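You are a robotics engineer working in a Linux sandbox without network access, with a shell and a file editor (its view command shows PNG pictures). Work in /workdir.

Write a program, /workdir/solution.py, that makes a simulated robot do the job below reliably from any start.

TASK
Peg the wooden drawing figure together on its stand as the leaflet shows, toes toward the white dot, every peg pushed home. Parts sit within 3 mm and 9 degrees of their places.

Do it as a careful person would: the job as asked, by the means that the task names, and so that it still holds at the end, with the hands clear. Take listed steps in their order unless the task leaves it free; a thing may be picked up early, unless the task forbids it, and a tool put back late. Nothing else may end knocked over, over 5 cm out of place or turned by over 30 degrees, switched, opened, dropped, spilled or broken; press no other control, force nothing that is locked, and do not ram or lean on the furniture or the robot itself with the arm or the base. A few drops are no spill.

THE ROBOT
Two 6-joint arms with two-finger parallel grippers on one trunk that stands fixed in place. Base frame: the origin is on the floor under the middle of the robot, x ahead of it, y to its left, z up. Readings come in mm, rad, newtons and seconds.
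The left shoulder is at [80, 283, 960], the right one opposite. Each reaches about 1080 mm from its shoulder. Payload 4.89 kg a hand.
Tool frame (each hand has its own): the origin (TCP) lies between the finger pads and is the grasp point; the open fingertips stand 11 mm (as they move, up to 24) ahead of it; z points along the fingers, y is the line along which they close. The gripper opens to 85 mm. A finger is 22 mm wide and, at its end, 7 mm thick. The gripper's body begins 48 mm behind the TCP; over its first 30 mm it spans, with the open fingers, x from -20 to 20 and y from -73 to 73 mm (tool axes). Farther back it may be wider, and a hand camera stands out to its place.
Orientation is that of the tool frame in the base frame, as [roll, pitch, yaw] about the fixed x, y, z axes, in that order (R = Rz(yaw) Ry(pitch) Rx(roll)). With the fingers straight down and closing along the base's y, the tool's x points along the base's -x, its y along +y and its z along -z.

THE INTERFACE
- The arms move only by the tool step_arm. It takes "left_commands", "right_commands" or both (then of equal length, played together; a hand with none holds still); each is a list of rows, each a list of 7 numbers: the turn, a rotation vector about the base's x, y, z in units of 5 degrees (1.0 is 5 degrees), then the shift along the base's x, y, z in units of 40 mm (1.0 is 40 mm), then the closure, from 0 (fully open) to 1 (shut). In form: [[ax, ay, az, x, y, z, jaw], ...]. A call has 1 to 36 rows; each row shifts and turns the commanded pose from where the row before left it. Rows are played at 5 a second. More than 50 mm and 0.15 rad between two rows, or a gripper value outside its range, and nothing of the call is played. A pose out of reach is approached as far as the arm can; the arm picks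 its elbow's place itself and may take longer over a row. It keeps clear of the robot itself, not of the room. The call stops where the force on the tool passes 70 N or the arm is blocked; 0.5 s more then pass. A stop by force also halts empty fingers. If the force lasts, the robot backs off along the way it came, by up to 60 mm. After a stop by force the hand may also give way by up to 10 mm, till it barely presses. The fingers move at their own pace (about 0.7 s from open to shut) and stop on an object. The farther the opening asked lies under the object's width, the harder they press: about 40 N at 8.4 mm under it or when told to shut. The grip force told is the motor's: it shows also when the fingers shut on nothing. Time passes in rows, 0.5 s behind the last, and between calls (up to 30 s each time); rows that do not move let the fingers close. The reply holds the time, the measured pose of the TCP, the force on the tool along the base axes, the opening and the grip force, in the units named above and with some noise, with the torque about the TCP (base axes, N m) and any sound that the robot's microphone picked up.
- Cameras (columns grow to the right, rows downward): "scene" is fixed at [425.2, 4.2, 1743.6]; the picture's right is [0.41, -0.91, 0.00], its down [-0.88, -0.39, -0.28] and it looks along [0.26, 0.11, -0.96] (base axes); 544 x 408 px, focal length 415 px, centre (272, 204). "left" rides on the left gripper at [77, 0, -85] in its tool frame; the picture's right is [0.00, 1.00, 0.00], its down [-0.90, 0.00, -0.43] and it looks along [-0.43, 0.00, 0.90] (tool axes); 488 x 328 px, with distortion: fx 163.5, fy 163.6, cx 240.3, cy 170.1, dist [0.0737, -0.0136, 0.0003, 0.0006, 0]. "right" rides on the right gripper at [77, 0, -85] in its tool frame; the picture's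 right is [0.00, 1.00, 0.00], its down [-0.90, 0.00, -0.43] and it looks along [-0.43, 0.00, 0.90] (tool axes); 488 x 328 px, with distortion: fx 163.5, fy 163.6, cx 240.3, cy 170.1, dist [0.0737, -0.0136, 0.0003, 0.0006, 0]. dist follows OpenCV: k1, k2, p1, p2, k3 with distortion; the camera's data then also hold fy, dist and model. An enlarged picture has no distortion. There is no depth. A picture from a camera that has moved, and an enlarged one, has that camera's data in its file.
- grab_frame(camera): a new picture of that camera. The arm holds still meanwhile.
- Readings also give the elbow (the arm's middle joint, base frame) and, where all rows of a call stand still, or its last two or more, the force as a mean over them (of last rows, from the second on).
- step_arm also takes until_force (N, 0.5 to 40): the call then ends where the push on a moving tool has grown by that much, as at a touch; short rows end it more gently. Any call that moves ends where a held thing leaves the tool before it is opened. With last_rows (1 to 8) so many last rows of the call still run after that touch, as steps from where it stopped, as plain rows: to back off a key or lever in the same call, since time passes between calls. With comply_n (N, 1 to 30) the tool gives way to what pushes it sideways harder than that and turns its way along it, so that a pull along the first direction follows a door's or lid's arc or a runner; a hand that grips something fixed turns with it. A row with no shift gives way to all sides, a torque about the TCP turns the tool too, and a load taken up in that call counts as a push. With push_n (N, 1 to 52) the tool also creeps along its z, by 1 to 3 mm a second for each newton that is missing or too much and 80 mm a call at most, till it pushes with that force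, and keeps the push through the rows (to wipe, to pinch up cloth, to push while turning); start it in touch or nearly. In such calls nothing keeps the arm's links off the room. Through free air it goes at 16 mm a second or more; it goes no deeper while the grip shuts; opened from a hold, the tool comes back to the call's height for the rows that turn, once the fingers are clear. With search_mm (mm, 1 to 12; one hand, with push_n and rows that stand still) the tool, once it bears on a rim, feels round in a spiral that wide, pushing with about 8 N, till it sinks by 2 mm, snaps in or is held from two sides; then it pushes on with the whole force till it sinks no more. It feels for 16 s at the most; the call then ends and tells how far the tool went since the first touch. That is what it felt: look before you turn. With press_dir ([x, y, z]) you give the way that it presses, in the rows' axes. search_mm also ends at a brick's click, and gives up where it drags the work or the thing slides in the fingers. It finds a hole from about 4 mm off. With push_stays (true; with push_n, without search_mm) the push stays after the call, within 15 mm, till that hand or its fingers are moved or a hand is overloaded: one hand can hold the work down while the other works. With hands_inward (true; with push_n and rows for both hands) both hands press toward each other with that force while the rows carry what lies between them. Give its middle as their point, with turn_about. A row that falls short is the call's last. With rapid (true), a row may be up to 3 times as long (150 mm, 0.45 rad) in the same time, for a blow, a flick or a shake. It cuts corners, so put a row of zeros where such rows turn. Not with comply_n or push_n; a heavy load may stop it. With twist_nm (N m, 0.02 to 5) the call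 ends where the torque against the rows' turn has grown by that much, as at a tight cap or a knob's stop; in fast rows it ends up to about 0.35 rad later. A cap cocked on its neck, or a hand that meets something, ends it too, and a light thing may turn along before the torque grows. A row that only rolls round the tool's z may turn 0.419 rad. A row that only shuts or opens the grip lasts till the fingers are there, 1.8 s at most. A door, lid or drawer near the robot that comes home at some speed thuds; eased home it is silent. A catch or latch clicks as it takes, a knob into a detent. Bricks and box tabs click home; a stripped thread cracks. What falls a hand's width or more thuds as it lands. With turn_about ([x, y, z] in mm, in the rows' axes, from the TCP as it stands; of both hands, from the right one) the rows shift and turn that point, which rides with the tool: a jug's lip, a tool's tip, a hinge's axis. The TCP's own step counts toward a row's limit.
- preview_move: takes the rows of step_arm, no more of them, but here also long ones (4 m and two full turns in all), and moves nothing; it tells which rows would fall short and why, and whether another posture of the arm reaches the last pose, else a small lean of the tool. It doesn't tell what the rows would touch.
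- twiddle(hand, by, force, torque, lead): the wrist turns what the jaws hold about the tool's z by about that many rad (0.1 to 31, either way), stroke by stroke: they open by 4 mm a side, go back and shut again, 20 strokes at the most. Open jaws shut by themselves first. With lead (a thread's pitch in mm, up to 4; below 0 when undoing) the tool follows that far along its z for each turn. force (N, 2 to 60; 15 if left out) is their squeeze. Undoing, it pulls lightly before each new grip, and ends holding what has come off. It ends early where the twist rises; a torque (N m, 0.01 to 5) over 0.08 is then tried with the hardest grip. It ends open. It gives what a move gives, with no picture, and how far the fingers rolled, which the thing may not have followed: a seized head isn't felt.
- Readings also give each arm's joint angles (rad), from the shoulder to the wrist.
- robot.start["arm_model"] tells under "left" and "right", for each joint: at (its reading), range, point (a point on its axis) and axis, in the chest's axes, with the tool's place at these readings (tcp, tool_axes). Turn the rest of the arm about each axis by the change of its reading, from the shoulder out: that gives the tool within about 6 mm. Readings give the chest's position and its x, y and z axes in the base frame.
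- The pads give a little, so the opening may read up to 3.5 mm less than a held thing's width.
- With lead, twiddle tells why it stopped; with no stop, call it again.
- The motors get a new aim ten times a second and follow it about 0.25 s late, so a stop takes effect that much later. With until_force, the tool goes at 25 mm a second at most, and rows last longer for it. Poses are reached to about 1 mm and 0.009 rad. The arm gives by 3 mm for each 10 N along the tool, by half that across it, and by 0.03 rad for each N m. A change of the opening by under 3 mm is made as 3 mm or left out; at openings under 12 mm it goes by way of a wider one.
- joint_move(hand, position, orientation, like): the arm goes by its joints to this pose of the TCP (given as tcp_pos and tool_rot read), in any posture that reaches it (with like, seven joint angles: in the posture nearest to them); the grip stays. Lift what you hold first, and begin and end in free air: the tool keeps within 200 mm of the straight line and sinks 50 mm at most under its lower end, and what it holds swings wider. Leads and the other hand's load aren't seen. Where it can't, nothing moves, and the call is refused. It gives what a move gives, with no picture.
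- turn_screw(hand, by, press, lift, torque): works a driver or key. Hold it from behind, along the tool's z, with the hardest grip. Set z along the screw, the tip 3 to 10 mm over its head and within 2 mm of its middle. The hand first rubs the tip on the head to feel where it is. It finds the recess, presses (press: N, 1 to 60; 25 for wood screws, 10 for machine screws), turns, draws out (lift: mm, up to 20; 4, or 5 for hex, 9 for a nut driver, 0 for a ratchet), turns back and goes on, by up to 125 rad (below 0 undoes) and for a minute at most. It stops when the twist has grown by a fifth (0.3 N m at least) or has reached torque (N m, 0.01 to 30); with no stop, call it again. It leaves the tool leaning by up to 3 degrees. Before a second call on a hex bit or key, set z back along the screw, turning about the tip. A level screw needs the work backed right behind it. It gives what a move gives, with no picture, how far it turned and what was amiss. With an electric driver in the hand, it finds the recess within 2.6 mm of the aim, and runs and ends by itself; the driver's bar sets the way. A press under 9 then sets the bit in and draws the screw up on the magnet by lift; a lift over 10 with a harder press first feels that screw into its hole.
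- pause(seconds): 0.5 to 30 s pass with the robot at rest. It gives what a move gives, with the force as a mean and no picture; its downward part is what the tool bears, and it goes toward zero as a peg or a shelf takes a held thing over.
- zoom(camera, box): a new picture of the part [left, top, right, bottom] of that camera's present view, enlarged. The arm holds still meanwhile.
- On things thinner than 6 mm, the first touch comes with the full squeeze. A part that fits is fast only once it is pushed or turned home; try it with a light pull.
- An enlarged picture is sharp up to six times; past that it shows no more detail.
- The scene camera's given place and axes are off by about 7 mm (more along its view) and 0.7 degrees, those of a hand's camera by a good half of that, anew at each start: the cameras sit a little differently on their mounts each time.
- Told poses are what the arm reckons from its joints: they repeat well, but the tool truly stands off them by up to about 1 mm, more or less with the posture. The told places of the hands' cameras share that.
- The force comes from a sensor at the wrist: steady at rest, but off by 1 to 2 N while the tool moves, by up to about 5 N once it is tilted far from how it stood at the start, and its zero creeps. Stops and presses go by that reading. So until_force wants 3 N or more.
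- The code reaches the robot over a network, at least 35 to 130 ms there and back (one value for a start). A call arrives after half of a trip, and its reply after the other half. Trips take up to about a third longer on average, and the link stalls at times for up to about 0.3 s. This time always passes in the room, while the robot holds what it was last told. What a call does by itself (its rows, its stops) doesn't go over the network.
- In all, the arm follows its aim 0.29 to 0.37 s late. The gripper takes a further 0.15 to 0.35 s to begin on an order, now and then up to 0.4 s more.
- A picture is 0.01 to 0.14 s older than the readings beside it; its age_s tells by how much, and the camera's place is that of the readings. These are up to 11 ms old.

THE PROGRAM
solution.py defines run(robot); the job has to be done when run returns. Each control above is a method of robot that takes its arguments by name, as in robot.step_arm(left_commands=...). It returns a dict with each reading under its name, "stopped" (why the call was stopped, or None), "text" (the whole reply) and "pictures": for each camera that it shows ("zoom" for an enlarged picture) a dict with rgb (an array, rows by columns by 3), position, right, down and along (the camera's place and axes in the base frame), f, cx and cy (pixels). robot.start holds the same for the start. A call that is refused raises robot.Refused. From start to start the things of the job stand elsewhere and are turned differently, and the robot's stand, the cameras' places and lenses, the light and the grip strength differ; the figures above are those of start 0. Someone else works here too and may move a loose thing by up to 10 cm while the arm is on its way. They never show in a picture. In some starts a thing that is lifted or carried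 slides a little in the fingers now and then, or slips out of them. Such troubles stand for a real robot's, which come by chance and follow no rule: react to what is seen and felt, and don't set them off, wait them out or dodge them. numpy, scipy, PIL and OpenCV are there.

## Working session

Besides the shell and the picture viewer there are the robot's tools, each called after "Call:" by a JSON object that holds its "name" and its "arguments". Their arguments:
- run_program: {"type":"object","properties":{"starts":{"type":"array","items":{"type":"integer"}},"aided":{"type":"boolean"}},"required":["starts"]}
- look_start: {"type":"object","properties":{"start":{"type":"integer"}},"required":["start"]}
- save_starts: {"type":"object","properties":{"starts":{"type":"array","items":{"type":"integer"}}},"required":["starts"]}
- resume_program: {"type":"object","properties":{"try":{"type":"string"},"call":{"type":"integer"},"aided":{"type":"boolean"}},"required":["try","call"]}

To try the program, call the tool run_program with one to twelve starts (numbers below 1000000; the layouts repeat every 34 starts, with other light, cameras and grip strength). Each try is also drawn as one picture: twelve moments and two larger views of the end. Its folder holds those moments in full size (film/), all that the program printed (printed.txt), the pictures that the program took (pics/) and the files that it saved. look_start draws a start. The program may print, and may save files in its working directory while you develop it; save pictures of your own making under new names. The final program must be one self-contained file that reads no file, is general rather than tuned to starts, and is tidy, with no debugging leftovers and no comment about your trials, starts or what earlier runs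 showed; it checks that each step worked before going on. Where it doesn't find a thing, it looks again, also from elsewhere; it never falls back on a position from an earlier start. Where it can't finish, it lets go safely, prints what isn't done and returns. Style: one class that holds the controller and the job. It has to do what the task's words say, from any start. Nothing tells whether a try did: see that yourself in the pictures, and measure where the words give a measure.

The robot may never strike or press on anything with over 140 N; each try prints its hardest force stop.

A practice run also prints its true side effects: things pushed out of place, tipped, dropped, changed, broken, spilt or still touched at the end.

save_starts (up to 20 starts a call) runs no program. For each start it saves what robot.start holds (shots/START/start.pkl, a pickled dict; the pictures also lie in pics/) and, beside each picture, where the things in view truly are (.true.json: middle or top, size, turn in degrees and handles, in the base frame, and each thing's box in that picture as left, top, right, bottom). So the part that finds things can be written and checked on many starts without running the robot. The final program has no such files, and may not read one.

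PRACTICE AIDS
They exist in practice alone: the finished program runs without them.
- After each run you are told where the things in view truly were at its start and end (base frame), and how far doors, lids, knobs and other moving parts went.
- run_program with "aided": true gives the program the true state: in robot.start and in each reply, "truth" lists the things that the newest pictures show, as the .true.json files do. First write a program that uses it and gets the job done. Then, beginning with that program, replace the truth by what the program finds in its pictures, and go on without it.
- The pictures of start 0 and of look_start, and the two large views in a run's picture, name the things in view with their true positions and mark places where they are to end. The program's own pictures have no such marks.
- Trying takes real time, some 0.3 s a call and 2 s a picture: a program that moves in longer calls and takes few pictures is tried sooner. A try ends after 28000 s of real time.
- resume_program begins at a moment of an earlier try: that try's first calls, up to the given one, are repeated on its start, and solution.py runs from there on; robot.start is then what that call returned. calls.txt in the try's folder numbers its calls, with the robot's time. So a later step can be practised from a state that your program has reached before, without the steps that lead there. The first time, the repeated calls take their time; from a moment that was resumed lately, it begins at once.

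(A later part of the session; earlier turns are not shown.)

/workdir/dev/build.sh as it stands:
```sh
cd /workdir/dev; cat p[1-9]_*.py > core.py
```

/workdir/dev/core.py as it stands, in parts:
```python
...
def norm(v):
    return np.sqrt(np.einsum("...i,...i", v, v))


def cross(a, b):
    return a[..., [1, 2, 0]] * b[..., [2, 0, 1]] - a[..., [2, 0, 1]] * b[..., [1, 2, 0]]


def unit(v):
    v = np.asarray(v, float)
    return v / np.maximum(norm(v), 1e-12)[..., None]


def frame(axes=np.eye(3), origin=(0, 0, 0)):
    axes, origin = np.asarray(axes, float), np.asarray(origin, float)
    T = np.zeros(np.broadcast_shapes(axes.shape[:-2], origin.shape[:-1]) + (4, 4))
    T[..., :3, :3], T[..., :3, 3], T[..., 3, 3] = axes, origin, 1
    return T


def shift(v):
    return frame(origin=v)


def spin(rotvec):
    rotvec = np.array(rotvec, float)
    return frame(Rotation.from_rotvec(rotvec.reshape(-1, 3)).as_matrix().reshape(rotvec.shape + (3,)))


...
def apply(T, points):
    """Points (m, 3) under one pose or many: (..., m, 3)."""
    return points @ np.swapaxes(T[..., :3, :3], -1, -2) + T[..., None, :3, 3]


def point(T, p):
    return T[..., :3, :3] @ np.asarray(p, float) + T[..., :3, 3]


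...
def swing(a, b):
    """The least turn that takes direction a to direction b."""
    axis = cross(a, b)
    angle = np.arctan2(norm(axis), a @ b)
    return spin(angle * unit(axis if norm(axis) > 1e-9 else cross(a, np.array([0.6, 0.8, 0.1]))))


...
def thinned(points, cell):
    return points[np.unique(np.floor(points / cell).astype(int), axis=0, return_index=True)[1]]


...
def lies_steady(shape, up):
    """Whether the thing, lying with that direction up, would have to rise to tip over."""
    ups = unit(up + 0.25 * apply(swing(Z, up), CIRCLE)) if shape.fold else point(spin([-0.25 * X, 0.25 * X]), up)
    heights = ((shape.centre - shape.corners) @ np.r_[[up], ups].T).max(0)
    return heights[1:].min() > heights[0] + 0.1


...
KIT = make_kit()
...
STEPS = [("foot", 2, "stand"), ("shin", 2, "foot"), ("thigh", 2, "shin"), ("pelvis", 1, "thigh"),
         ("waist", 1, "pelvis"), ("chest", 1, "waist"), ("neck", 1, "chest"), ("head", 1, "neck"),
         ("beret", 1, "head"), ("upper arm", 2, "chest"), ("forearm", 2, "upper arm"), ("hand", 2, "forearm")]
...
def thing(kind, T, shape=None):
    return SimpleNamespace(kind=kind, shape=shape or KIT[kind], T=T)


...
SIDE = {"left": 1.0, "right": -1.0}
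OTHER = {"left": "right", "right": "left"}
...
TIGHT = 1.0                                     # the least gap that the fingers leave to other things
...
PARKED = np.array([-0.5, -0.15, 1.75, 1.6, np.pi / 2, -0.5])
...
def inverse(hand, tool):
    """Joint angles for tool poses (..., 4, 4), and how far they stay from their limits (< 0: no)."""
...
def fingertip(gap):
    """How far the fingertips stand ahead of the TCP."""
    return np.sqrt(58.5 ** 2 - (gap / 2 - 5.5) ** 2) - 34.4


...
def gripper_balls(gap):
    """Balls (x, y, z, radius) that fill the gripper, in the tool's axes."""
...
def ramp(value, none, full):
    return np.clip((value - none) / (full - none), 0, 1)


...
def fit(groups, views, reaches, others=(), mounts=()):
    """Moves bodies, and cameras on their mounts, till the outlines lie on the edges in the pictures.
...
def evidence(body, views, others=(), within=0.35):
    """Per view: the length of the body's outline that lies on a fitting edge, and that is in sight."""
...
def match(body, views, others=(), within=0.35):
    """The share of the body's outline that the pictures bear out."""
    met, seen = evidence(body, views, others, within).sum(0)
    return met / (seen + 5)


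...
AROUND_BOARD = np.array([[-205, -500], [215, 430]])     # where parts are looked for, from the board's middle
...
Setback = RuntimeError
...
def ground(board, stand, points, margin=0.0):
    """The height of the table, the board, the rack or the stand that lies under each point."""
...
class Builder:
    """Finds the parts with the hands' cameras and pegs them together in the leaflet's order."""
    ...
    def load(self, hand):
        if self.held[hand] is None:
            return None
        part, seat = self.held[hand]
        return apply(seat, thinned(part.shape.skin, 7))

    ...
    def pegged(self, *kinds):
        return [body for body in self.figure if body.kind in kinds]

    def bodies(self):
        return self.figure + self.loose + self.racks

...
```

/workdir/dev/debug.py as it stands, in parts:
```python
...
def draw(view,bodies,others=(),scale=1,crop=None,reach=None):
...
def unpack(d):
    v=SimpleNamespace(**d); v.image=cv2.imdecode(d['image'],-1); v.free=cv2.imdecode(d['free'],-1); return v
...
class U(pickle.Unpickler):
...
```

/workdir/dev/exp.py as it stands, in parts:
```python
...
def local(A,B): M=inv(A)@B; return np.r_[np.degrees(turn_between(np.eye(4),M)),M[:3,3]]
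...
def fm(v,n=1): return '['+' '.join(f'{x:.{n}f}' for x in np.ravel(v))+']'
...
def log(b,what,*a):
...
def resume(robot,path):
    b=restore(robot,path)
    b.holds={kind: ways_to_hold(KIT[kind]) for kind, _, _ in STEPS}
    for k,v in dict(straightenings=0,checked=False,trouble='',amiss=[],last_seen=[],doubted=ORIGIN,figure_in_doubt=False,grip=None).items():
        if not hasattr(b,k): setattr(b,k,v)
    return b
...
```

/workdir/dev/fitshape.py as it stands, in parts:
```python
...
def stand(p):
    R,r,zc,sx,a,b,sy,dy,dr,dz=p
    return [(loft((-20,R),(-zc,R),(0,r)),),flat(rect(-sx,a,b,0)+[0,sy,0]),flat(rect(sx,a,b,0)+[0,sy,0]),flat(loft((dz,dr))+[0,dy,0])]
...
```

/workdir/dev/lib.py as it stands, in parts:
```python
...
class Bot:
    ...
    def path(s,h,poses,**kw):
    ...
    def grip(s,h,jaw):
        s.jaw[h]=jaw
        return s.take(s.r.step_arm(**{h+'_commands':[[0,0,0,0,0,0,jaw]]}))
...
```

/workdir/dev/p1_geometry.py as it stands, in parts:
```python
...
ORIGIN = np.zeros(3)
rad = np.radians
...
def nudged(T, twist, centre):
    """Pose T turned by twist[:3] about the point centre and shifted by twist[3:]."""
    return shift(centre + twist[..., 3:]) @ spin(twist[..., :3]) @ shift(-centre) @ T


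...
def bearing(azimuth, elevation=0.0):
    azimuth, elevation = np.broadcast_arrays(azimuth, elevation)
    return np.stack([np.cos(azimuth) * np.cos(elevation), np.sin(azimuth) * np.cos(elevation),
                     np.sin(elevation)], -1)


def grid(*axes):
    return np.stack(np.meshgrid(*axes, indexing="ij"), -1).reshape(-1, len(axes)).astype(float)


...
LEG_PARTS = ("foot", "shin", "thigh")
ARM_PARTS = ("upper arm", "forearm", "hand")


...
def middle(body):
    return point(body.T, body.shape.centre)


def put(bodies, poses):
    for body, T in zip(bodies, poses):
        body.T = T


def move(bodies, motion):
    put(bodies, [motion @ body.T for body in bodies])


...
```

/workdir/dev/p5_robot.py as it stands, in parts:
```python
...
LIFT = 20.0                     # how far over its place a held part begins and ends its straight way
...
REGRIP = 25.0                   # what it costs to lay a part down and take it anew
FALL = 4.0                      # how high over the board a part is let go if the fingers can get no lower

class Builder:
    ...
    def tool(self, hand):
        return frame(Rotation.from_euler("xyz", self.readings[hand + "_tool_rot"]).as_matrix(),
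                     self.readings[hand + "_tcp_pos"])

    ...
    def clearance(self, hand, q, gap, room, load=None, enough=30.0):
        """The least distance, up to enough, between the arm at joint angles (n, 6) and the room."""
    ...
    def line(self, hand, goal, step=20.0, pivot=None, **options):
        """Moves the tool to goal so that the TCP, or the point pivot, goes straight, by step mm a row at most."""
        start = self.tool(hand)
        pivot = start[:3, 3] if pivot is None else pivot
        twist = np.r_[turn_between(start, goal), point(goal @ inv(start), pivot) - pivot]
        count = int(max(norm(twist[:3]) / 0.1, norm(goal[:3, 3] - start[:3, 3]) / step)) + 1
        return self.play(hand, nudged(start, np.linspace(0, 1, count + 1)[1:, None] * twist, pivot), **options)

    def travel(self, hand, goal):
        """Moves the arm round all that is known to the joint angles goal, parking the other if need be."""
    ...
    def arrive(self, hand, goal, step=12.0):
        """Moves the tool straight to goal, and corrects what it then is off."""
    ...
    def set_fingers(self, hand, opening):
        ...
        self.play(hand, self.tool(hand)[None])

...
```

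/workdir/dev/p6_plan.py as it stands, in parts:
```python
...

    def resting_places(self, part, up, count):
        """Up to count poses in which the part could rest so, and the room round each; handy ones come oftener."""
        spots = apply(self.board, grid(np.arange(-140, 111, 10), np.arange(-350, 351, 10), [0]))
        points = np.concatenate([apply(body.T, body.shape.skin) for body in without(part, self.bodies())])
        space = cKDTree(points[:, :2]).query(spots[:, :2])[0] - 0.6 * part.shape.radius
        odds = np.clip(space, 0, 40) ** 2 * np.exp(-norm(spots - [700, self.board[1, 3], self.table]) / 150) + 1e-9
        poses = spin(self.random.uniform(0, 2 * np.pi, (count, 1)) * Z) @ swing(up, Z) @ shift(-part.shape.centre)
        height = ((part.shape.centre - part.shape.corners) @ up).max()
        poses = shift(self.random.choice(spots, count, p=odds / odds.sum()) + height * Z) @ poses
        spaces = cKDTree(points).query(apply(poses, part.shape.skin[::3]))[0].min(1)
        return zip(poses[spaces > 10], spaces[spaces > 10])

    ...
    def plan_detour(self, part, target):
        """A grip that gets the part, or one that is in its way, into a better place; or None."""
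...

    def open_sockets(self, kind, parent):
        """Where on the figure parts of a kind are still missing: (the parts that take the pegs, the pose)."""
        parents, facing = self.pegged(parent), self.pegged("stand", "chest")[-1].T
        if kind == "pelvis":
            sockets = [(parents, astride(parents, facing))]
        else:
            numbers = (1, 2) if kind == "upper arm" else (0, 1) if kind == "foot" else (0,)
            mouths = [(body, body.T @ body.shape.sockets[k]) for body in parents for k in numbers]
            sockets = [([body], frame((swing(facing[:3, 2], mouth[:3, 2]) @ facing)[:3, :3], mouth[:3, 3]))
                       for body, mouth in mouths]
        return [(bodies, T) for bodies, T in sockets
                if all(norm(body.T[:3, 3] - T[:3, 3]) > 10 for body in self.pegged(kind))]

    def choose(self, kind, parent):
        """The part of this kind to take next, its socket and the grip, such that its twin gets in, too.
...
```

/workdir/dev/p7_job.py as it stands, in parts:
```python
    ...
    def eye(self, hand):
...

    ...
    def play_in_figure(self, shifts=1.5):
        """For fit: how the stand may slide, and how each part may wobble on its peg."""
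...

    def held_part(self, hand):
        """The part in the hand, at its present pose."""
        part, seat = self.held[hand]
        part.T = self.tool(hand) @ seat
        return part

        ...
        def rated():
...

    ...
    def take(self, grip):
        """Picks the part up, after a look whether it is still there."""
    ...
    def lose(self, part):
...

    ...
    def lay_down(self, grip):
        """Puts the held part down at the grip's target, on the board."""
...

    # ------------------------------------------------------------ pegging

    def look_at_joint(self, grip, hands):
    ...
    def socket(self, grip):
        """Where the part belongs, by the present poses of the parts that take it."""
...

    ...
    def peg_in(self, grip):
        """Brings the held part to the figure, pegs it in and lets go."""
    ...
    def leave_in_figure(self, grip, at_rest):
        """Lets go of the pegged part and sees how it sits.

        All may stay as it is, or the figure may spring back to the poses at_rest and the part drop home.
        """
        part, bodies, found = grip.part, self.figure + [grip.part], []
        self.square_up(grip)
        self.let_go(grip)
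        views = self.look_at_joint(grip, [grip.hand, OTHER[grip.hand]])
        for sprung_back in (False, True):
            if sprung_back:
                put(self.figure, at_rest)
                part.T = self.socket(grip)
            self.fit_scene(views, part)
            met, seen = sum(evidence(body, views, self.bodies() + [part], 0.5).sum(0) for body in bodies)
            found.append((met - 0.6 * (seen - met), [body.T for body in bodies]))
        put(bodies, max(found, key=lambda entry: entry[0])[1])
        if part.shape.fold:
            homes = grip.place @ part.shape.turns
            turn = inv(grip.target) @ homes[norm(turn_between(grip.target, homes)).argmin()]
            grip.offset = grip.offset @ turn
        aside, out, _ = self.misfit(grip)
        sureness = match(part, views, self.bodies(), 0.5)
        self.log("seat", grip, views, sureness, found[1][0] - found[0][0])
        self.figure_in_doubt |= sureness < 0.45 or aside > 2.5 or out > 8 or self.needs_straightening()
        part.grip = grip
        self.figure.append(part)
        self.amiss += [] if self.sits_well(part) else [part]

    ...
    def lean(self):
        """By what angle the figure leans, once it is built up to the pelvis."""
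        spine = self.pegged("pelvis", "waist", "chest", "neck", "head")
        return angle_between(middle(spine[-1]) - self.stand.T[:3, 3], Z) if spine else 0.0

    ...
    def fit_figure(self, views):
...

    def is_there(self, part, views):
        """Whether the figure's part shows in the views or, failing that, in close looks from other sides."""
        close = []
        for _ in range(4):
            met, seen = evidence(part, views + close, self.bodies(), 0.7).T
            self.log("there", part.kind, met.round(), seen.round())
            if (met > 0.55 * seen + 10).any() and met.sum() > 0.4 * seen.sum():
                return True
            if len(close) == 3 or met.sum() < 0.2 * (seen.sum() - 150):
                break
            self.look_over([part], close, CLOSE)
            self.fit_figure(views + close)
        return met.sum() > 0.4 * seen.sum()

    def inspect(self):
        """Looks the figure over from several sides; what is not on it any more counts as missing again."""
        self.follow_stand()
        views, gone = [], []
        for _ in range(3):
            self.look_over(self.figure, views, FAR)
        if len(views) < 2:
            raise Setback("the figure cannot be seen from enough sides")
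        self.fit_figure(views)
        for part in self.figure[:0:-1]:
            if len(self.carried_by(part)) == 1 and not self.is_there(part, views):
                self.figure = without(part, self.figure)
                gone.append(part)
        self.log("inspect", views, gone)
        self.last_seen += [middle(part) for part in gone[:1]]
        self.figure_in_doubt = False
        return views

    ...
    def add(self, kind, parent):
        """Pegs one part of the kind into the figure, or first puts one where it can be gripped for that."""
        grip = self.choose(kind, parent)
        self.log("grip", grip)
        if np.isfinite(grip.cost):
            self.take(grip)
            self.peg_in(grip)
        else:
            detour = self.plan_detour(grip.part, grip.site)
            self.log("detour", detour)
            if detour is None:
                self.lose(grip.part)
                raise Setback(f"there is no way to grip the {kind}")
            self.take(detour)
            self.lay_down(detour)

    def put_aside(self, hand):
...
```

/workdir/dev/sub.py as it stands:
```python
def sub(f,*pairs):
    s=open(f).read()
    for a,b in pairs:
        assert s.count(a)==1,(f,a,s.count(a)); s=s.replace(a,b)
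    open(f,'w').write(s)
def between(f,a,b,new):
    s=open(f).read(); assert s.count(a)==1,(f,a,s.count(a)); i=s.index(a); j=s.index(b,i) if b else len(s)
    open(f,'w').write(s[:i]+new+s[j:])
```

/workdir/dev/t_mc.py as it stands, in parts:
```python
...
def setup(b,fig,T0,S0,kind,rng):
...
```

```bash
cd /workdir/dev; cp p7_job.py p7_job.bak027; cp p6_plan.py p6_plan.bak027; python - <<'EOF'
from sub import *
sub('p1_geometry.py',('ARM_PARTS = ("upper arm", "forearm", "hand")\n','SPINE = ("pelvis", "waist", "chest", "neck", "head")\nARM_PARTS = ("upper arm", "forearm", "hand")\n'))
sub('p7_job.py',
('''        spine = self.pegged("pelvis", "waist", "chest", "neck", "head")
''','''        spine = self.pegged(*SPINE)
'''),
('''    def is_there(self, part, views):''','''    def fit_leaning(self, views):
        """As fit_figure; if that leaves the trunk ill borne out, also tries the figure leaning this way and that."""
        before = [body.T for body in self.figure]
        self.fit_figure(views)
        if all(match(part, views, self.figure, 0.7) > 0.5 for part in self.pegged(*SPINE)):
            return
        found = [self.rated(self.figure, views, 0.7)]
        for azimuth, lean in rad(grid(range(0, 360, 45), (1.5, 3.5))):
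            put(self.figure[1:], before[1:])
            move(self.figure[1:], nudged(np.eye(4), np.r_[lean * bearing(azimuth), ORIGIN], before[0][:3, 3]))
            fit(self.play_in_figure(), views, (5, 3, 2, 1))
            found.append(self.rated(self.figure, views, 0.7))
        self.log("leaning", *[int(entry[0]) for entry in found])
        put(self.figure, max(found, key=lambda entry: entry[0])[1])
        self.fit_figure(views)

    def is_there(self, part, views):'''),
('''            raise Setback("the figure cannot be seen from enough sides")
        self.fit_figure(views)
''','''            raise Setback("the figure cannot be seen from enough sides")
        self.fit_leaning(views)
'''),
('''            met, seen = sum(evidence(body, views, self.bodies() + [part], 0.5).sum(0) for body in bodies)
            found.append((met - 0.6 * (seen - met), [body.T for body in bodies]))
''','''            found.append(self.rated(bodies, views, 0.5))
'''),
('''    def held_part(self, hand):''','''    def rated(self, bodies, views, within):
        """How much the views speak for the bodies as they stand, and these poses."""
        met, seen = sum(evidence(body, views, bodies + self.loose + self.racks, within).sum(0) for body in bodies)
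        return met - 0.6 * (seen - met), [body.T for body in bodies]

    def held_part(self, hand):'''))
EOF
sh build.sh; cat > t_lean.py <<'EOF'
from exp import *
Builder.log=lambda b,*a:print(*a)
for run,ck,ins in (('027_start35',1069,1196),('027_start36',959,1076),('027_start35',1069,1284)):
    b=resume(None,f'/workdir/runs/{run}/ck_{ck}.pkl')
    views=[unpack(v) for v in U(open(f'/workdir/runs/{run}/dbg/{ins:04d}_inspect.pkl','rb')).load()[0]]
    t=time.time(); b.fit_leaning(views); print(run,f'{time.time()-t:.1f}s lean',np.degrees(b.lean()),' '.join(f'{p.kind}:{match(p,views,b.bodies(),.7):.2f}' for p in b.figure))
    print([ (p.kind,fm(middle(p),0),fm(local(b.socket(p.grip),p.T))) for p in b.pegged('pelvis','head')])
    cv2.imwrite(f'/tmp/lean_{run}_{ins}.jpg',np.concatenate([draw(v,b.figure,b.bodies(),crop=(b.stand.T[:3,3]+140*Z,180,500)) for v in views],1)[...,::-1])
EOF
python t_lean.py; grep -E "^(9[5-9][0-9]|10[0-9][0-9]) " ../runs/027_start36/truth.log | head -20
```

```text
leaning 2002 1684 518 1650 1203 1906 2130 2724 4762 1946 1353 1289 1346 1551 1116 1408 152
027_start35 12.2s lean 3.9630570170046786 stand:0.89 foot:0.71 foot:0.61 shin:0.94 shin:0.93 thigh:0.95 thigh:0.88 pelvis:0.84 waist:0.81 chest:0.85 neck:0.81 head:0.91 beret:0.89 upper arm:0.84 upper arm:0.88 forearm:0.83 forearm:0.85
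[('pelvis', '[696 59 907]', '[-4.3 0.1 0.5 0.1 0.1 -0.2]'), ('head', '[703 65 1014]', '[0.2 -0.0 0.4 -0.1 0.1 -0.1]')]
leaning -858 -739 -736 -842 -744 -840 -819 -771 -818 -785 -772 -797 -706 -795 -679 -842 -700
027_start36 8.4s lean 3.4543348378845145 stand:0.85 foot:0.07 foot:0.04 shin:0.08 shin:0.06 thigh:0.10 thigh:0.09 pelvis:0.26 waist:0.04 chest:0.12 neck:0.25 head:0.20 beret:0.03
[('pelvis', '[820 -12 905]', '[-0.2 0.2 1.3 1.3 -0.3 -0.1]'), ('head', '[815 -13 1013]', '[0.4 0.2 0.1 -0.2 0.2 -0.3]')]
leaning -1647 -1751 -1633 -1598 -1588 -1633 -1700 -1656 -1576 -1509 -1554 -1626 -1609 -1644 -1613 -1685 -1608
027_start35 12.1s lean 1.7117765566632197 stand:0.76 foot:0.06 foot:0.03 shin:0.04 shin:0.08 thigh:0.07 thigh:0.04 pelvis:0.07 waist:0.03 chest:0.08 neck:0.06 head:0.16 beret:0.03 upper arm:0.11 upper arm:0.03 forearm:0.12 forearm:0.17
[('pelvis', '[688 58 905]', '[-0.9 -0.7 -5.4 5.0 -5.0 0.0]'), ('head', '[687 60 1012]', '[0.3 0.2 0.4 -0.1 0.1 0.0]')]
955 wooden thigh [841.0, -9.0, 859.0] -> [843.0, -14.0, 859.0] tilt 2 yaw -11.0
955 wooden thigh [818.0, -10.0, 858.0] -> [818.0, -15.0, 859.0] tilt 2 yaw 94.0
955 wooden pelvis [830.0, -9.0, 903.0] -> [830.0, -16.0, 903.0] tilt 0 yaw -178.0
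955 waist ball [829.0, -10.0, 925.0] -> [830.0, -15.0, 926.0] tilt 0 yaw -34.0
955 wooden chest [830.0, -9.0, 958.0] -> [830.0, -15.0, 959.0] tilt 0 yaw -177.0
955 wooden neck [830.0, -9.0, 985.0] -> [830.0, -15.0, 986.0] tilt 0 yaw 125.0
955 wooden head [830.0, -10.0, 1007.0] -> [830.0, -15.0, 1008.0] tilt 0 yaw 20.0
955 red beret [829.0, -10.0, 1028.0] -> [830.0, -15.0, 1029.0] tilt 0 yaw -49.0
957 wooden shin [818.0, -10.0, 801.0] -> [817.0, -13.0, 801.0] tilt 4 yaw -85.0
957 wooden thigh [843.0, -14.0, 859.0] -> [842.0, -18.0, 859.0] tilt 8 yaw -11.0
957 wooden thigh [818.0, -15.0, 859.0] -> [818.0, -19.0, 859.0] tilt 8 yaw 94.0
957 wooden pelvis [830.0, -16.0, 903.0] -> [830.0, -25.0, 902.0] tilt 9 yaw -178.0
957 waist ball [830.0, -15.0, 926.0] -> [830.0, -28.0, 925.0] tilt 11 yaw -34.0
957 wooden chest [830.0, -15.0, 959.0] -> [830.0, -36.0, 958.0] tilt 13 yaw -177.0
957 wooden neck [830.0, -15.0, 986.0] -> [831.0, -42.0, 984.0] tilt 16 yaw 126.0
957 wooden head [830.0, -15.0, 1008.0] -> [831.0, -49.0, 1005.0] tilt 17 yaw 19.0
957 red beret [830.0, -15.0, 1029.0] -> [831.0, -55.0, 1025.0] tilt 17 yaw -48.0
958 wooden shin [817.0, -13.0, 801.0] -> [817.0, -16.0, 801.0] tilt 8 yaw -86.0
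958 wooden thigh [842.0, -18.0, 859.0] -> [842.0, -26.0, 858.0] tilt 13 yaw -12.0
958 wooden shin [843.0, -10.0, 801.0] -> [842.0, -15.0, 801.0] tilt 9 yaw -13.0
```

```bash
cd /workdir; awk '$1>1030' runs/027_start37/truth.log | cut -c1-120 | grep -E "head|pelvis|forearm"; python - <<'EOF'
import sys; sys.path.insert(0,'dev')
from sub import *
sub('dev/p7_job.py',("(1.5, 3.5))):","(1.5, 2.8, 4))):"))
EOF
```

```text
1040 wooden pelvis [883.0, 24.0, 902.0] -> [885.0, 17.0, 903.0] tilt 0 yaw -164.0
1040 wooden head [883.0, 23.0, 1007.0] -> [885.0, 17.0, 1007.0] tilt 0 yaw 84.0
1042 wooden head [885.0, 17.0, 1007.0] -> [886.0, 13.0, 1007.0] tilt 3 yaw 84.0
1057 wooden head [886.0, 13.0, 1007.0] -> [885.0, 16.0, 1007.0] tilt 2 yaw 84.0
1058 wooden pelvis [885.0, 17.0, 903.0] -> [884.0, 20.0, 902.0] tilt 2 yaw -164.0
1092 wooden pelvis [884.0, 20.0, 902.0] -> [883.0, 23.0, 902.0] tilt 0 yaw -164.0
1092 wooden head [885.0, 16.0, 1007.0] -> [883.0, 23.0, 1007.0] tilt 0 yaw 84.0
```

View /tmp/lean_027_start35_1196.jpg

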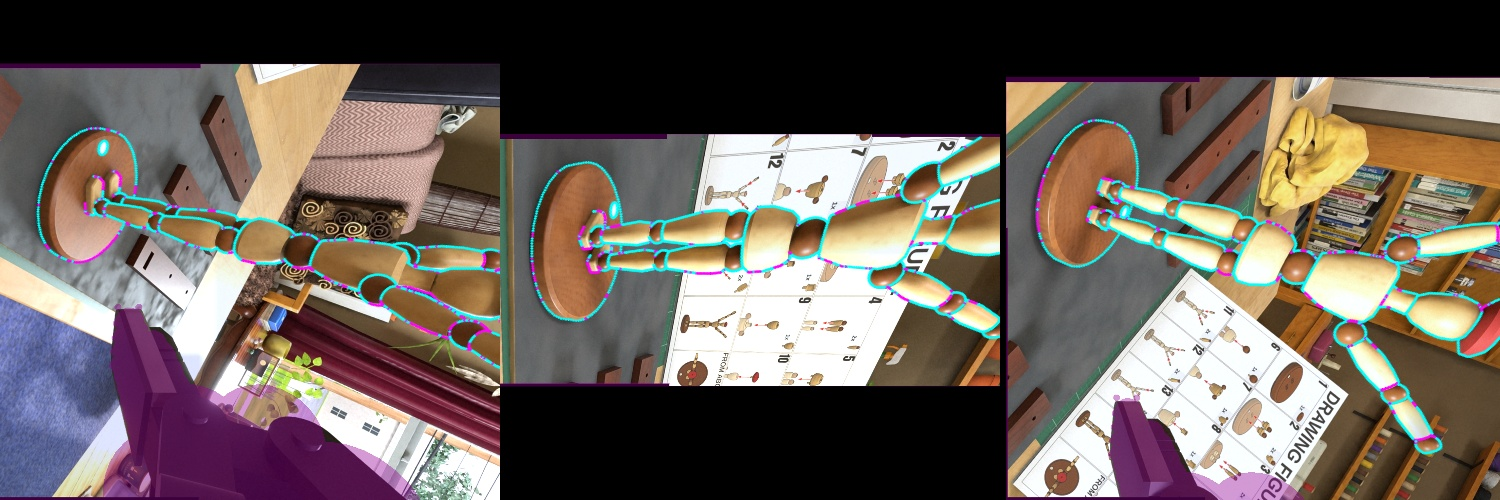

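```bash
cd /workdir/dev; python - <<'EOF'
from sub import *
sub('p5_robot.py',('''FALL = 4.0  ''','''STROKE = 35.0                   # how far a part that cannot be gripped is pushed at a time
FALL = 4.0  '''))
sub('p6_plan.py',
('''    def open_sockets(self, kind, parent):''','''    def best_stroke(self, part, way, length, rooms):
        """The cheapest level stroke in which shut fingers push the part so far that way.

        rooms: what there is to keep clear of, with the part and without it.
        """
        skin, centre, balls = apply(part.T, part.shape.skin), middle(part), gripper_balls(0)
        in_line = skin[np.abs((skin - centre) @ cross(Z, way)) < 12]
        ways = grid(rad([0, 20, 40]), rad(range(0, 360, 45)), rad(range(0, 360, 90)), (1.7, 4.5, 9.7, 13.7))
        lean, azimuth, roll, low = ways[(ways[:, 0] > 0) | (ways[:, 1] == 0)].T
        tools = spin(lean[:, None] * bearing(azimuth)) @ frame(np.c_[way, cross(way, Z), -Z]) @ spin(roll[:, None] * Z)
        centres = apply(tools, balls[:, :3])
        heights, bite = centres[..., 2] - balls[:, 3], in_line[:, 2].max() - skin[:, 2].min() - low
        front = np.where(heights < (heights.min(1) + bite.clip(0.1))[:, None], centres @ way + balls[:, 3], -np.inf).max(1)
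        places = centre - fingertip(0) * np.outer(tools[:, :3, 2] @ cross(Z, way), cross(Z, way))
        places += np.outer(((in_line - centre) @ way).min() - front - 2.5, way)
        places[:, 2] = skin[:, 2].min() + low - heights.min(1)
        tools, best = shift(places) @ tools, SimpleNamespace(cost=np.inf)
        stages = [(0, lift, 0) for lift in (0, 10, 25, 2 * LIFT)] + [(share, 0, 1) for share in (0.3, 0.6, 1)] + [(1, LIFT, 1)]
        for hand in SIDE:
            first, least = inverse(hand, tools)[0], 10.0 * (bite > 2.3) * (tools[:, :3, 2] @ way > -0.4)
            for share, lift, room in stages:
                q, slack = inverse(hand, shift(share * (length + 2.5) * way + lift * Z) @ tools)
                least *= (slack > 0.03) & (np.abs(q - first).max(1) < 0.7)
                rows = least > TIGHT
                if rows.any():
                    least[rows] = np.minimum(least[rows], self.clearance(hand, q[rows], 0, rooms[room], enough=10.0))
            costs = np.where(least > TIGHT, 2 / np.maximum(least, TIGHT) + 6 * ramp(bite, 8, 0) + 3 * lean, np.inf)
            if costs.min() < best.cost:
                best = SimpleNamespace(cost=costs.min(), hand=hand, start=tools[costs.argmin()], way=(length + 2.5) * way)
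        return best

    def plan_push(self, part):
        """A stroke that takes the part farther from other things, or nearer to the middle of the board."""
        skin, rooms = apply(part.T, thinned(part.shape.skin, 3)), (self.room(), self.room(but=[part]))
        others, options = self.room(but=[part, *self.racks]).cloud.fine, []
        for way in bearing(rad(np.arange(0, 360, 15) + self.random.uniform(0, 15))):
            lengths = np.arange(0, STROKE + 1, 5)
            path = skin + lengths[:, None, None] * way
            gaps = others.query(path)[0].min(1)
            free = (gaps > min(gaps[0] - 1, 5)) & (path[..., 2] > ground(self.board, self.stand, path, -2) - 2.5).all(1)
            free &= path[..., 0].mean(1) > min(self.board[0, 3] + AROUND_BOARD[0, 0] + 20, skin[:, 0].mean() - 1)
            last = np.minimum.accumulate(free).sum() - 1
            if last > 1:
                space = min(rooms[1].cloud.fine.query(path[last])[0].min(), 20)
                options.append((norm(path[last].mean(0) - self.handy()) / 8 - 0.4 * space, lengths[last], way))
        best = SimpleNamespace(cost=np.inf)
        for cost, length, way in sorted(options, key=lambda option: option[0]):
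            if cost < best.cost:
                stroke = self.best_stroke(part, way, length, rooms)
                stroke.cost += cost
                best = min(best, stroke, key=lambda one: one.cost)
        return best

    def open_sockets(self, kind, parent):'''),
('''np.exp(-norm(spots - [700, self.board[1, 3], self.table]) / 150)''','''np.exp(-norm(spots - self.handy()) / 150)'''),
('''    def resting_places(self, part, up, count):''','''    def handy(self):
        """The place on the table that both hands reach in the most ways."""
        return np.array([700, self.board[1, 3], self.table])

    def resting_places(self, part, up, count):'''))
sub('p7_job.py',
('''    # ------------------------------------------------------------ pegging
''','''    def push_clear(self, part):
        """Pushes a part that cannot be gripped where it lies into the open, with shut fingers."""
        stroke = self.plan_push(part)
        if not np.isfinite(stroke.cost):
            self.lose(part)
            raise Setback(f"there is no way to grip the {part.kind}")
        self.log("PUSH", part.kind, stroke.hand, stroke.way.round(), stroke.start[:3, 2:].T.round(1).tolist())
        hand, above = stroke.hand, shift(2 * LIFT * Z)
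        self.travel(OTHER[hand], PARKED)
        self.set_fingers(hand, 0)
        self.travel(hand, inverse(hand, above @ stroke.start)[0])
        self.arrive(hand, above @ stroke.start)
        self.lose(part)
        if not self.line(hand, stroke.start, 6, until_force=5):
            self.line(hand, shift(stroke.way) @ stroke.start, 3, until_force=8)
        self.line(hand, above @ self.tool(hand), 6)

    # ------------------------------------------------------------ pegging
'''),
('''            self.peg_in(grip)
        else:
            detour = self.plan_detour(grip.part, grip.site)
            self.log("detour", detour)
            if detour is None:
                self.lose(grip.part)
                raise Setback(f"there is no way to grip the {kind}")
            self.take(detour)
            self.lay_down(detour)
''','''            self.peg_in(grip)
        elif detour := self.plan_detour(grip.part, grip.site):
            self.log("detour", detour)
            self.take(detour)
            self.lay_down(detour)
        else:
            self.push_clear(grip.part)
'''))
EOF
sh build.sh; cat > t_push.py <<'EOF'
"""planner completeness for parts that lie against things"""
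from t_mc import *
def drop_near(b,kind,up,rng,near):
    sh=KIT[kind]; pts=np.concatenate([apply(x.T,x.shape.skin) for x in b.bodies()]); tree=cKDTree(pts)
    while True:
        p=b.board[:3,3]+[rng.uniform(-195,150),rng.uniform(-360,360),0]
        yaw=rng.uniform(0,7) if rng.uniform()<.4 else rng.integers(4)*np.pi/2+rng.normal(0,.08)
        T=spin(yaw*Z)@swing(up,Z)@shift(-sh.centre)
        p[2]=ground(b.board,b.stand,p[None])[0]
        T=shift(p-apply(T,sh.corners)[:,2].min()*Z)@T
        s=apply(T,sh.skin); d=tree.query(s)[0].min()
        if p[2]<b.board[2,3]+1 and (s[:,2]>ground(b.board,b.stand,s)-.3).all() and .3<d and (d<near or (s[:,2]<ground(b.board,b.stand,s,near)-.3).any()): return thing(kind,T)
def trial(b,kind,parent,most=7):
    out=''
    for k in range(most):
        g=b.choose(kind,parent)
        if np.isfinite(g.cost): return out+'+'
        d=b.plan_detour(g.part,g.site)
        if d is None:
            t=time.time(); s=b.plan_push(g.part)
            if not np.isfinite(s.cost):
                out+='x'
                if out[-2:]=='xx': break
                continue
            if '-v' in sys.argv: print('  ',kind,fm(middle(g.part)-b.board[:3,3],0),fm(g.part.T[:3,2]),s.hand,fm(s.way,0),fm(s.start[:3,2]),fm(point(s.start,fingertip(0)*Z)-middle(g.part),0),f'{time.time()-t:.1f}s')
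            g.part.T=shift(s.way-2.5*unit(s.way))@g.part.T; out+='p'
        else:
            low=apply(d.target,d.part.shape.corners)[:,2].min()-b.board[2,3]; d.part.T=shift(-low*Z)@d.target; out+='f' if low>1 else 'd'
    return out+'!'
if __name__=='__main__':
    rng=np.random.default_rng(int(sys.argv[1])); N=int(sys.argv[2]); kinds=[a for a in sys.argv[3:] if a!='-v']
    bs=[resume(None,last(r)) for r in ('025_start2','025_start13')]
    base=[(b,list(b.figure),[x.T.copy() for x in b.figure],b.stand.T.copy()) for b in bs]
    for kind,_,parent in STEPS:
        if kinds and kind not in kinds: continue
        for up in [u for u in KIT[kind].rests if lies_steady(KIT[kind],u)][:2]:
            if abs(up[2])>.9 and kind!='beret': continue
            t=time.time(); row=[]
            for k in range(N):
                b,fig,T0,S0=base[k%2]; b.loose=[]; setup(b,fig,T0,S0,kind,rng); b.loose=[drop_near(b,kind,up,rng,2.0)]
                row.append(trial(b,kind,parent))
            print(kind,fm(up,2),*row,f'{time.time()-t:.0f}s',flush=True)
EOF
(timeout 550 python t_push.py 1 8 shin thigh forearm "upper arm" hand -v > /tmp/a.txt 2>&1 &) ; timeout 550 python t_push.py 2 6 foot pelvis waist chest neck head beret > /tmp/b.txt 2>&1; sleep 20; cat /tmp/a.txt /tmp/b.txt
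```

```text
shin [0.00 1.00 0.08] + d+ + d+ d+ + + + 15s
thigh [0.00 1.00 0.02] + d+ + d+ + d+ d+ + 17s
   upper arm [147 -21 7] [-1.0 -0.1 -0.0] right [4 37 0] [0.0 0.6 -0.8] [-2 -15 4] 0.2s
upper arm [0.00 1.00 -0.04] pd+ d+ d+ + + + + d+ 25s
forearm [0.00 1.00 -0.02] d+ + + d+ + + d+ + 20s
foot [0.99 0.09 0.06] d+ d+ d+ d+ dd+ dd+ 18s
foot [-0.99 0.09 0.06] pd+ d+ d+ f+ f+ dd+ 19s
pelvis [-0.06 0.97 -0.23] d+ d+ d+ pd+ + + 11s
waist [0.00 0.91 0.41] + + + + d+ d+ 11s
chest [0.07 0.99 0.08] + + + + + d+ 6s
neck [0.00 1.00 -0.06] d+ p+ d+ d+ d+ d+ 18s
head [0.00 0.96 0.29] p+ + + + p+ + 5s
beret [0.00 0.36 -0.93] pp+ pppd+ d+ + pd+ ppd+ 27s
beret [0.00 0.65 0.76] + + + + + + 1s
```

Call:
{"name": "run_program", "arguments": {"starts": [35,37,39,40,49,53], "aided": true}}

```text
start 35: the program ran to its end; ended at 1925 s after 1518 calls; force stops 0; side effects: none; picture: runs/028_start35/film.png
truly, at the start (base frame, mm): figure stand middle [689.0, 54.0, 748.0], turned 131.0 degrees; wooden foot middle [738.0, 262.0, 753.0], turned -171.0 degrees; wooden shin middle [690.0, 363.0, 772.0], turned -90.0 degrees; wooden thigh middle [630.0, 386.0, 747.0], turned 177.0 degrees; wooden foot middle [611.0, -172.0, 753.0], turned -17.0 degrees; wooden shin middle [879.0, -263.0, 772.0], turned -90.0 degrees; wooden thigh middle [750.0, -377.0, 739.0], turned 44.0 degrees; wooden pelvis middle [823.0, 155.0, 757.0], turned -136.0 degrees; waist ball middle [913.0, -300.0, 752.0], turned -115.0 degrees; wooden chest middle [879.0, -107.0, 769.0], turned -90.0 degrees; wooden neck middle [897.0, 125.0, 750.0], turned -40.0 degrees; wooden head middle [883.0, 19.0, 758.0], turned 3.0 degrees; red beret middle [829.0, 279.0, 749.0], turned -165.0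 degrees; wooden upper arm middle [674.0, 166.0, 764.0], turned 134.0 degrees; wooden forearm middle [614.0, 348.0, 760.0], turned -71.0 degrees; wooden hand middle [690.0, 285.0, 758.0], turned -90.0 degrees
truly, at the end (base frame, mm): figure stand middle [688.0, 54.0, 748.0], turned 130.0 degrees; wooden foot middle [687.0, 69.0, 763.0], turned 130.0 degrees; wooden shin middle [696.0, 44.0, 801.0], turned -136.0 degrees; wooden thigh middle [680.0, 63.0, 858.0], turned 40.0 degrees; wooden foot middle [703.0, 50.0, 763.0], turned 131.0 degrees; wooden shin middle [680.0, 63.0, 801.0], turned -163.0 degrees; wooden thigh middle [696.0, 44.0, 858.0], turned 122.0 degrees; wooden pelvis middle [688.0, 54.0, 902.0], turned 130.0 degrees; wooden chest middle [688.0, 54.0, 958.0], turned -49.0 degrees; wooden neck middle [688.0, 54.0, 985.0], turned 87.0 degrees; wooden head middle [688.0, 54.0, 1007.0], turned 38.0 degrees; red beret middle [688.0, 54.0, 1028.0], turned 70.0 degrees; wooden upper arm middle [661.0, 85.0, 997.0], turned -84.0 degrees; wooden forearm middle [647.0, 102.0, 1029.0], turned 170.0 degrees; wooden hand middle [741.0, -7.0, 1054.0], turned -44.0 degrees; wooden upper arm middle [715.0, 22.0, 997.0], turned 158.0 degrees
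Setback at 1241 s: the right arm was stopped on its way: stopped in row 21 (right hand): the held thing left the tool; the commanded pose is now the measured one.
Setback at 1476 s: the hand and its hole cannot be made out.
The figure stands whole on its stand.

start 37: the program ran to its end; ended at 1704 s after 1352 calls; force stops 0; side effects: none; picture: runs/028_start37/film.png
truly, at the start (base frame, mm): figure stand middle [883.0, 24.0, 748.0], turned 18.0 degrees; wooden foot middle [738.0, 31.0, 753.0], turned 160.0 degrees; wooden shin middle [740.0, 313.0, 772.0], turned -90.0 degrees; wooden thigh middle [679.0, 293.0, 747.0], turned -65.0 degrees; wooden foot middle [660.0, 135.0, 753.0], turned -100.0 degrees; wooden shin middle [930.0, -313.0, 772.0], turned -90.0 degrees; wooden thigh middle [692.0, -253.0, 747.0], turned -21.0 degrees; wooden pelvis middle [755.0, 114.0, 757.0], turned -4.0 degrees; waist ball middle [705.0, -426.0, 744.0], turned -69.0 degrees; wooden chest middle [741.0, -94.0, 767.0], turned 99.0 degrees; wooden neck middle [954.0, 210.0, 750.0], turned -167.0 degrees; wooden head middle [686.0, -65.0, 758.0], turned -23.0 degrees; red beret middle [889.0, 226.0, 748.0], turned -62.0 degrees; wooden upper arm middle [974.0, 158.0, 745.0], turned -89.0 degrees; wooden forearm middle [814.0, 350.0, 760.0], turned -52.0 degrees; wooden hand middle [740.0, 235.0, 758.0], turned -90.0 degrees
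truly, at the end (base frame, mm): figure stand middle [883.0, 23.0, 748.0], turned 18.0 degrees; wooden foot middle [897.0, 18.0, 763.0], turned 18.0 degrees; wooden shin middle [895.0, 27.0, 801.0], turned 99.0 degrees; wooden thigh middle [895.0, 27.0, 858.0], turned 179.0 degrees; wooden foot middle [874.0, 11.0, 763.0], turned 17.0 degrees; wooden shin middle [871.0, 19.0, 801.0], turned 4.0 degrees; wooden thigh middle [871.0, 19.0, 858.0], turned 108.0 degrees; wooden pelvis middle [883.0, 23.0, 902.0], turned -163.0 degrees; waist ball middle [883.0, 23.0, 925.0], turned -36.0 degrees; wooden chest middle [883.0, 23.0, 958.0], turned -162.0 degrees; wooden neck middle [883.0, 23.0, 985.0], turned 115.0 degrees; wooden head middle [883.0, 23.0, 1007.0], turned 142.0 degrees; red beret middle [883.0, 23.0, 1028.0], turned 58.0 degrees; wooden upper arm middle [923.0, 36.0, 997.0], turned -98.0 degrees; wooden forearm middle [822.0, 4.0, 1029.0], turned 131.0 degrees; wooden hand middle [960.0, 48.0, 1054.0], turned 16.0 degrees
The figure stands whole on its stand.

start 39: the program ran to its end; ended at 916 s after 901 calls; force stops 0; side effects: none; picture: runs/028_start39/film.png
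truly, at the start (base frame, mm): figure stand middle [825.0, 50.0, 748.0], turned -58.0 degrees; wooden foot middle [828.0, 177.0, 746.0], turned 83.0 degrees; wooden shin middle [690.0, 313.0, 772.0], turned -90.0 degrees; wooden thigh middle [661.0, 353.0, 747.0], turned -74.0 degrees; wooden foot middle [904.0, -81.0, 753.0], turned -27.0 degrees; wooden shin middle [880.0, -313.0, 772.0], turned -90.0 degrees; wooden thigh middle [667.0, -367.0, 747.0], turned -59.0 degrees; wooden pelvis middle [702.0, 157.0, 759.0], turned -4.0 degrees; waist ball middle [734.0, -323.0, 752.0], turned -75.0 degrees; wooden chest middle [591.0, -337.0, 743.0], turned -180.0 degrees; wooden neck middle [705.0, -10.0, 750.0], turned -79.0 degrees; wooden head middle [616.0, -14.0, 758.0], turned 33.0 degrees; red beret middle [682.0, 94.0, 749.0], turned 43.0 degrees; wooden upper arm middle [808.0, 212.0, 764.0], turned 17.0 degrees; wooden forearm middle [845.0, 306.0, 760.0], turned 75.0 degrees; wooden hand middle [690.0, 235.0, 758.0], turned -90.0 degrees
truly, at the end (base frame, mm): figure stand middle [825.0, 50.0, 748.0], turned -58.0 degrees; wooden foot middle [828.0, 177.0, 746.0], turned 83.0 degrees; wooden shin middle [737.0, -166.0, 745.0], turned -3.0 degrees; wooden thigh middle [644.0, 138.0, 747.0], turned 180.0 degrees; wooden foot middle [904.0, -81.0, 753.0], turned -27.0 degrees; wooden shin middle [880.0, -313.0, 772.0], turned -90.0 degrees; wooden thigh middle [667.0, -367.0, 747.0], turned -59.0 degrees; wooden pelvis middle [702.0, 157.0, 759.0], turned -4.0 degrees; waist ball middle [734.0, -323.0, 752.0], turned -75.0 degrees; wooden chest middle [591.0, -337.0, 743.0], turned -180.0 degrees; wooden neck middle [848.0, -247.0, 745.0], turned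 -161.0 degrees; wooden head middle [616.0, -14.0, 758.0], turned 33.0 degrees; red beret middle [682.0, 94.0, 749.0], turned 43.0 degrees; wooden upper arm middle [808.0, 212.0, 764.0], turned 17.0 degrees; wooden forearm middle [902.0, 274.0, 744.0], turned 178.0 degrees; wooden hand middle [690.0, 235.0, 758.0], turned -90.0 degrees
Setback at 556 s: no place.
Setback at 556 s: no place.

start 40: the program ran to its end; ended at 1030 s after 839 calls; force stops 0; side effects: none; picture: runs/028_start40/film.png
truly, at the start (base frame, mm): figure stand middle [851.0, 99.0, 748.0], turned -90.0 degrees; wooden foot middle [883.0, 276.0, 753.0], turned 125.0 degrees; wooden shin middle [735.0, 412.0, 772.0], turned -90.0 degrees; wooden thigh middle [890.0, 405.0, 747.0], turned 177.0 degrees; wooden foot middle [694.0, 98.0, 753.0], turned 93.0 degrees; wooden shin middle [927.0, -214.0, 772.0], turned -90.0 degrees; wooden thigh middle [696.0, -197.0, 747.0], turned 6.0 degrees; wooden pelvis middle [736.0, 213.0, 757.0], turned 166.0 degrees; waist ball middle [882.0, -135.0, 752.0], turned -44.0 degrees; wooden chest middle [965.0, -30.0, 767.0], turned 85.0 degrees; wooden neck middle [967.0, 87.0, 750.0], turned -12.0 degrees; wooden head middle [664.0, 165.0, 758.0], turned -109.0 degrees; red beret middle [897.0, 209.0, 749.0], turned -46.0 degrees; wooden upper arm middle [753.0, 139.0, 764.0], turned 145.0 degrees; wooden forearm middle [894.0, 459.0, 760.0], turned 169.0 degrees; wooden hand middle [735.0, 334.0, 758.0], turned -90.0 degrees
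truly, at the end (base frame, mm): figure stand middle [851.0, 99.0, 748.0], turned -90.0 degrees; wooden foot middle [883.0, 276.0, 753.0], turned 125.0 degrees; wooden shin middle [735.0, 412.0, 772.0], turned -90.0 degrees; wooden thigh middle [890.0, 405.0, 747.0], turned 177.0 degrees; wooden foot middle [694.0, 98.0, 753.0], turned 93.0 degrees; wooden shin middle [696.0, -32.0, 745.0], turned 169.0 degrees; wooden thigh middle [696.0, -197.0, 747.0], turned 6.0 degrees; wooden pelvis middle [645.0, -91.0, 747.0], turned -146.0 degrees; waist ball middle [882.0, -135.0, 752.0], turned -44.0 degrees; wooden chest middle [965.0, -30.0, 767.0], turned 85.0 degrees; wooden neck middle [967.0, 87.0, 750.0], turned -12.0 degrees; wooden head middle [971.0, 289.0, 748.0], turned -17.0 degrees; red beret middle [897.0, 209.0, 749.0], turned -46.0 degrees; wooden upper arm middle [793.0, -74.0, 745.0], turned -20.0 degrees; wooden forearm middle [894.0, 459.0, 760.0], turned 169.0 degrees; wooden hand middle [735.0, 334.0, 758.0], turned -90.0 degrees
Setback at 638 s: no place.
Setback at 1030 s: no place.

start 49: the program ran to its end; ended at 1790 s after 1516 calls; force stops 0; side effects: none; picture: runs/028_start49/film.png
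truly, at the start (base frame, mm): figure stand middle [713.0, 178.0, 748.0], turned 107.0 degrees; wooden foot middle [955.0, 223.0, 753.0], turned 70.0 degrees; wooden shin middle [740.0, 463.0, 772.0], turned -90.0 degrees; wooden thigh middle [967.0, 418.0, 747.0], turned 28.0 degrees; wooden foot middle [843.0, 56.0, 753.0], turned 141.0 degrees; wooden shin middle [930.0, -163.0, 772.0], turned -90.0 degrees; wooden thigh middle [790.0, -99.0, 752.0], turned 91.0 degrees; wooden pelvis middle [881.0, 350.0, 757.0], turned 121.0 degrees; waist ball middle [678.0, -175.0, 752.0], turned -62.0 degrees; wooden chest middle [730.0, 58.0, 767.0], turned 20.0 degrees; wooden neck middle [791.0, 324.0, 745.0], turned -78.0 degrees; wooden head middle [663.0, -62.0, 758.0], turned 127.0 degrees; red beret middle [842.0, 256.0, 749.0], turned -20.0 degrees; wooden upper arm middle [854.0, 212.0, 764.0], turned -6.0 degrees; wooden forearm middle [665.0, 381.0, 760.0], turned -64.0 degrees; wooden hand middle [740.0, 385.0, 758.0], turned -90.0 degrees
truly, at the end (base frame, mm): figure stand middle [712.0, 178.0, 748.0], turned 107.0 degrees; wooden foot middle [725.0, 168.0, 763.0], turned 107.0 degrees; wooden shin middle [709.0, 190.0, 801.0], turned -161.0 degrees; wooden thigh middle [709.0, 190.0, 858.0], turned -28.0 degrees; wooden foot middle [717.0, 192.0, 763.0], turned 107.0 degrees; wooden shin middle [716.0, 166.0, 801.0], turned 66.0 degrees; wooden thigh middle [716.0, 166.0, 858.0], turned -147.0 degrees; wooden pelvis middle [712.0, 178.0, 902.0], turned -72.0 degrees; waist ball middle [712.0, 178.0, 925.0], turned -136.0 degrees; wooden chest middle [712.0, 178.0, 958.0], turned -73.0 degrees; wooden neck middle [712.0, 178.0, 985.0], turned -103.0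 degrees; wooden head middle [712.0, 178.0, 1007.0], turned -177.0 degrees; red beret middle [712.0, 178.0, 1028.0], turned 68.0 degrees; wooden upper arm middle [700.0, 218.0, 997.0], turned -119.0 degrees; wooden forearm middle [694.0, 238.0, 1030.0], turned -127.0 degrees; wooden hand middle [689.0, 254.0, 1055.0], turned 112.0 degrees
Setback at 614 s: the pelvis is not where it was.
Setback at 714 s: the right arm was stopped on its way: stopped in row 6 (right hand): the held thing left the tool; the commanded pose is now the measured one.
Setback at 1346 s: the left arm fell short of its goal.
Setback at 1574 s: the right arm was stopped on its way: stopped in row 9 (right hand): the held thing left the tool; the commanded pose is now the measured one.
The figure stands whole on its stand.

start 53: the program ran to its end; ended at 1496 s after 1282 calls; force stops 0; side effects: none; picture: runs/028_start53/film.png
truly, at the start (base frame, mm): figure stand middle [786.0, 6.0, 748.0], turned 13.0 degrees; wooden foot middle [663.0, 83.0, 753.0], turned -74.0 degrees; wooden shin middle [690.0, 313.0, 772.0], turned -90.0 degrees; wooden thigh middle [814.0, 354.0, 747.0], turned 65.0 degrees; wooden foot middle [847.0, -126.0, 753.0], turned -64.0 degrees; wooden shin middle [880.0, -313.0, 772.0], turned -90.0 degrees; wooden thigh middle [640.0, -219.0, 747.0], turned 154.0 degrees; wooden pelvis middle [728.0, 208.0, 752.0], turned -68.0 degrees; waist ball middle [648.0, -338.0, 752.0], turned -46.0 degrees; wooden chest middle [646.0, -89.0, 767.0], turned 60.0 degrees; wooden neck middle [891.0, -5.0, 750.0], turned 58.0 degrees; wooden head middle [915.0, -64.0, 758.0], turned -18.0 degrees; red beret middle [734.0, 122.0, 748.0], turned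 152.0 degrees; wooden upper arm middle [665.0, 20.0, 764.0], turned -173.0 degrees; wooden forearm middle [659.0, 208.0, 760.0], turned -169.0 degrees; wooden hand middle [690.0, 235.0, 758.0], turned -90.0 degrees
truly, at the end (base frame, mm): figure stand middle [785.0, 6.0, 748.0], turned 13.0 degrees; wooden foot middle [800.0, 1.0, 763.0], turned 13.0 degrees; wooden shin middle [798.0, 9.0, 801.0], turned -78.0 degrees; wooden thigh middle [773.0, 4.0, 858.0], turned 102.0 degrees; wooden foot middle [775.0, -5.0, 763.0], turned 13.0 degrees; wooden shin middle [773.0, 4.0, 801.0], turned 150.0 degrees; wooden thigh middle [798.0, 9.0, 858.0], turned 102.0 degrees; wooden pelvis middle [785.0, 6.0, 902.0], turned -167.0 degrees; waist ball middle [785.0, 6.0, 925.0], turned -36.0 degrees; wooden chest middle [785.0, 6.0, 958.0], turned -167.0 degrees; wooden neck middle [785.0, 6.0, 985.0], turned 1.0 degrees; wooden head middle [785.0, 6.0, 1007.0], turned -19.0 degrees; red beret middle [785.0, 6.0, 1028.0], turned 19.0 degrees; wooden upper arm middle [826.0, 16.0, 997.0], turned -114.0 degrees; wooden forearm middle [724.0, -8.0, 1030.0], turned 57.0 degrees; wooden hand middle [862.0, 24.0, 1055.0], turned 12.0 degrees
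Setback at 481 s: the left hand did not get hold of the thigh.
The figure stands whole on its stand.
```

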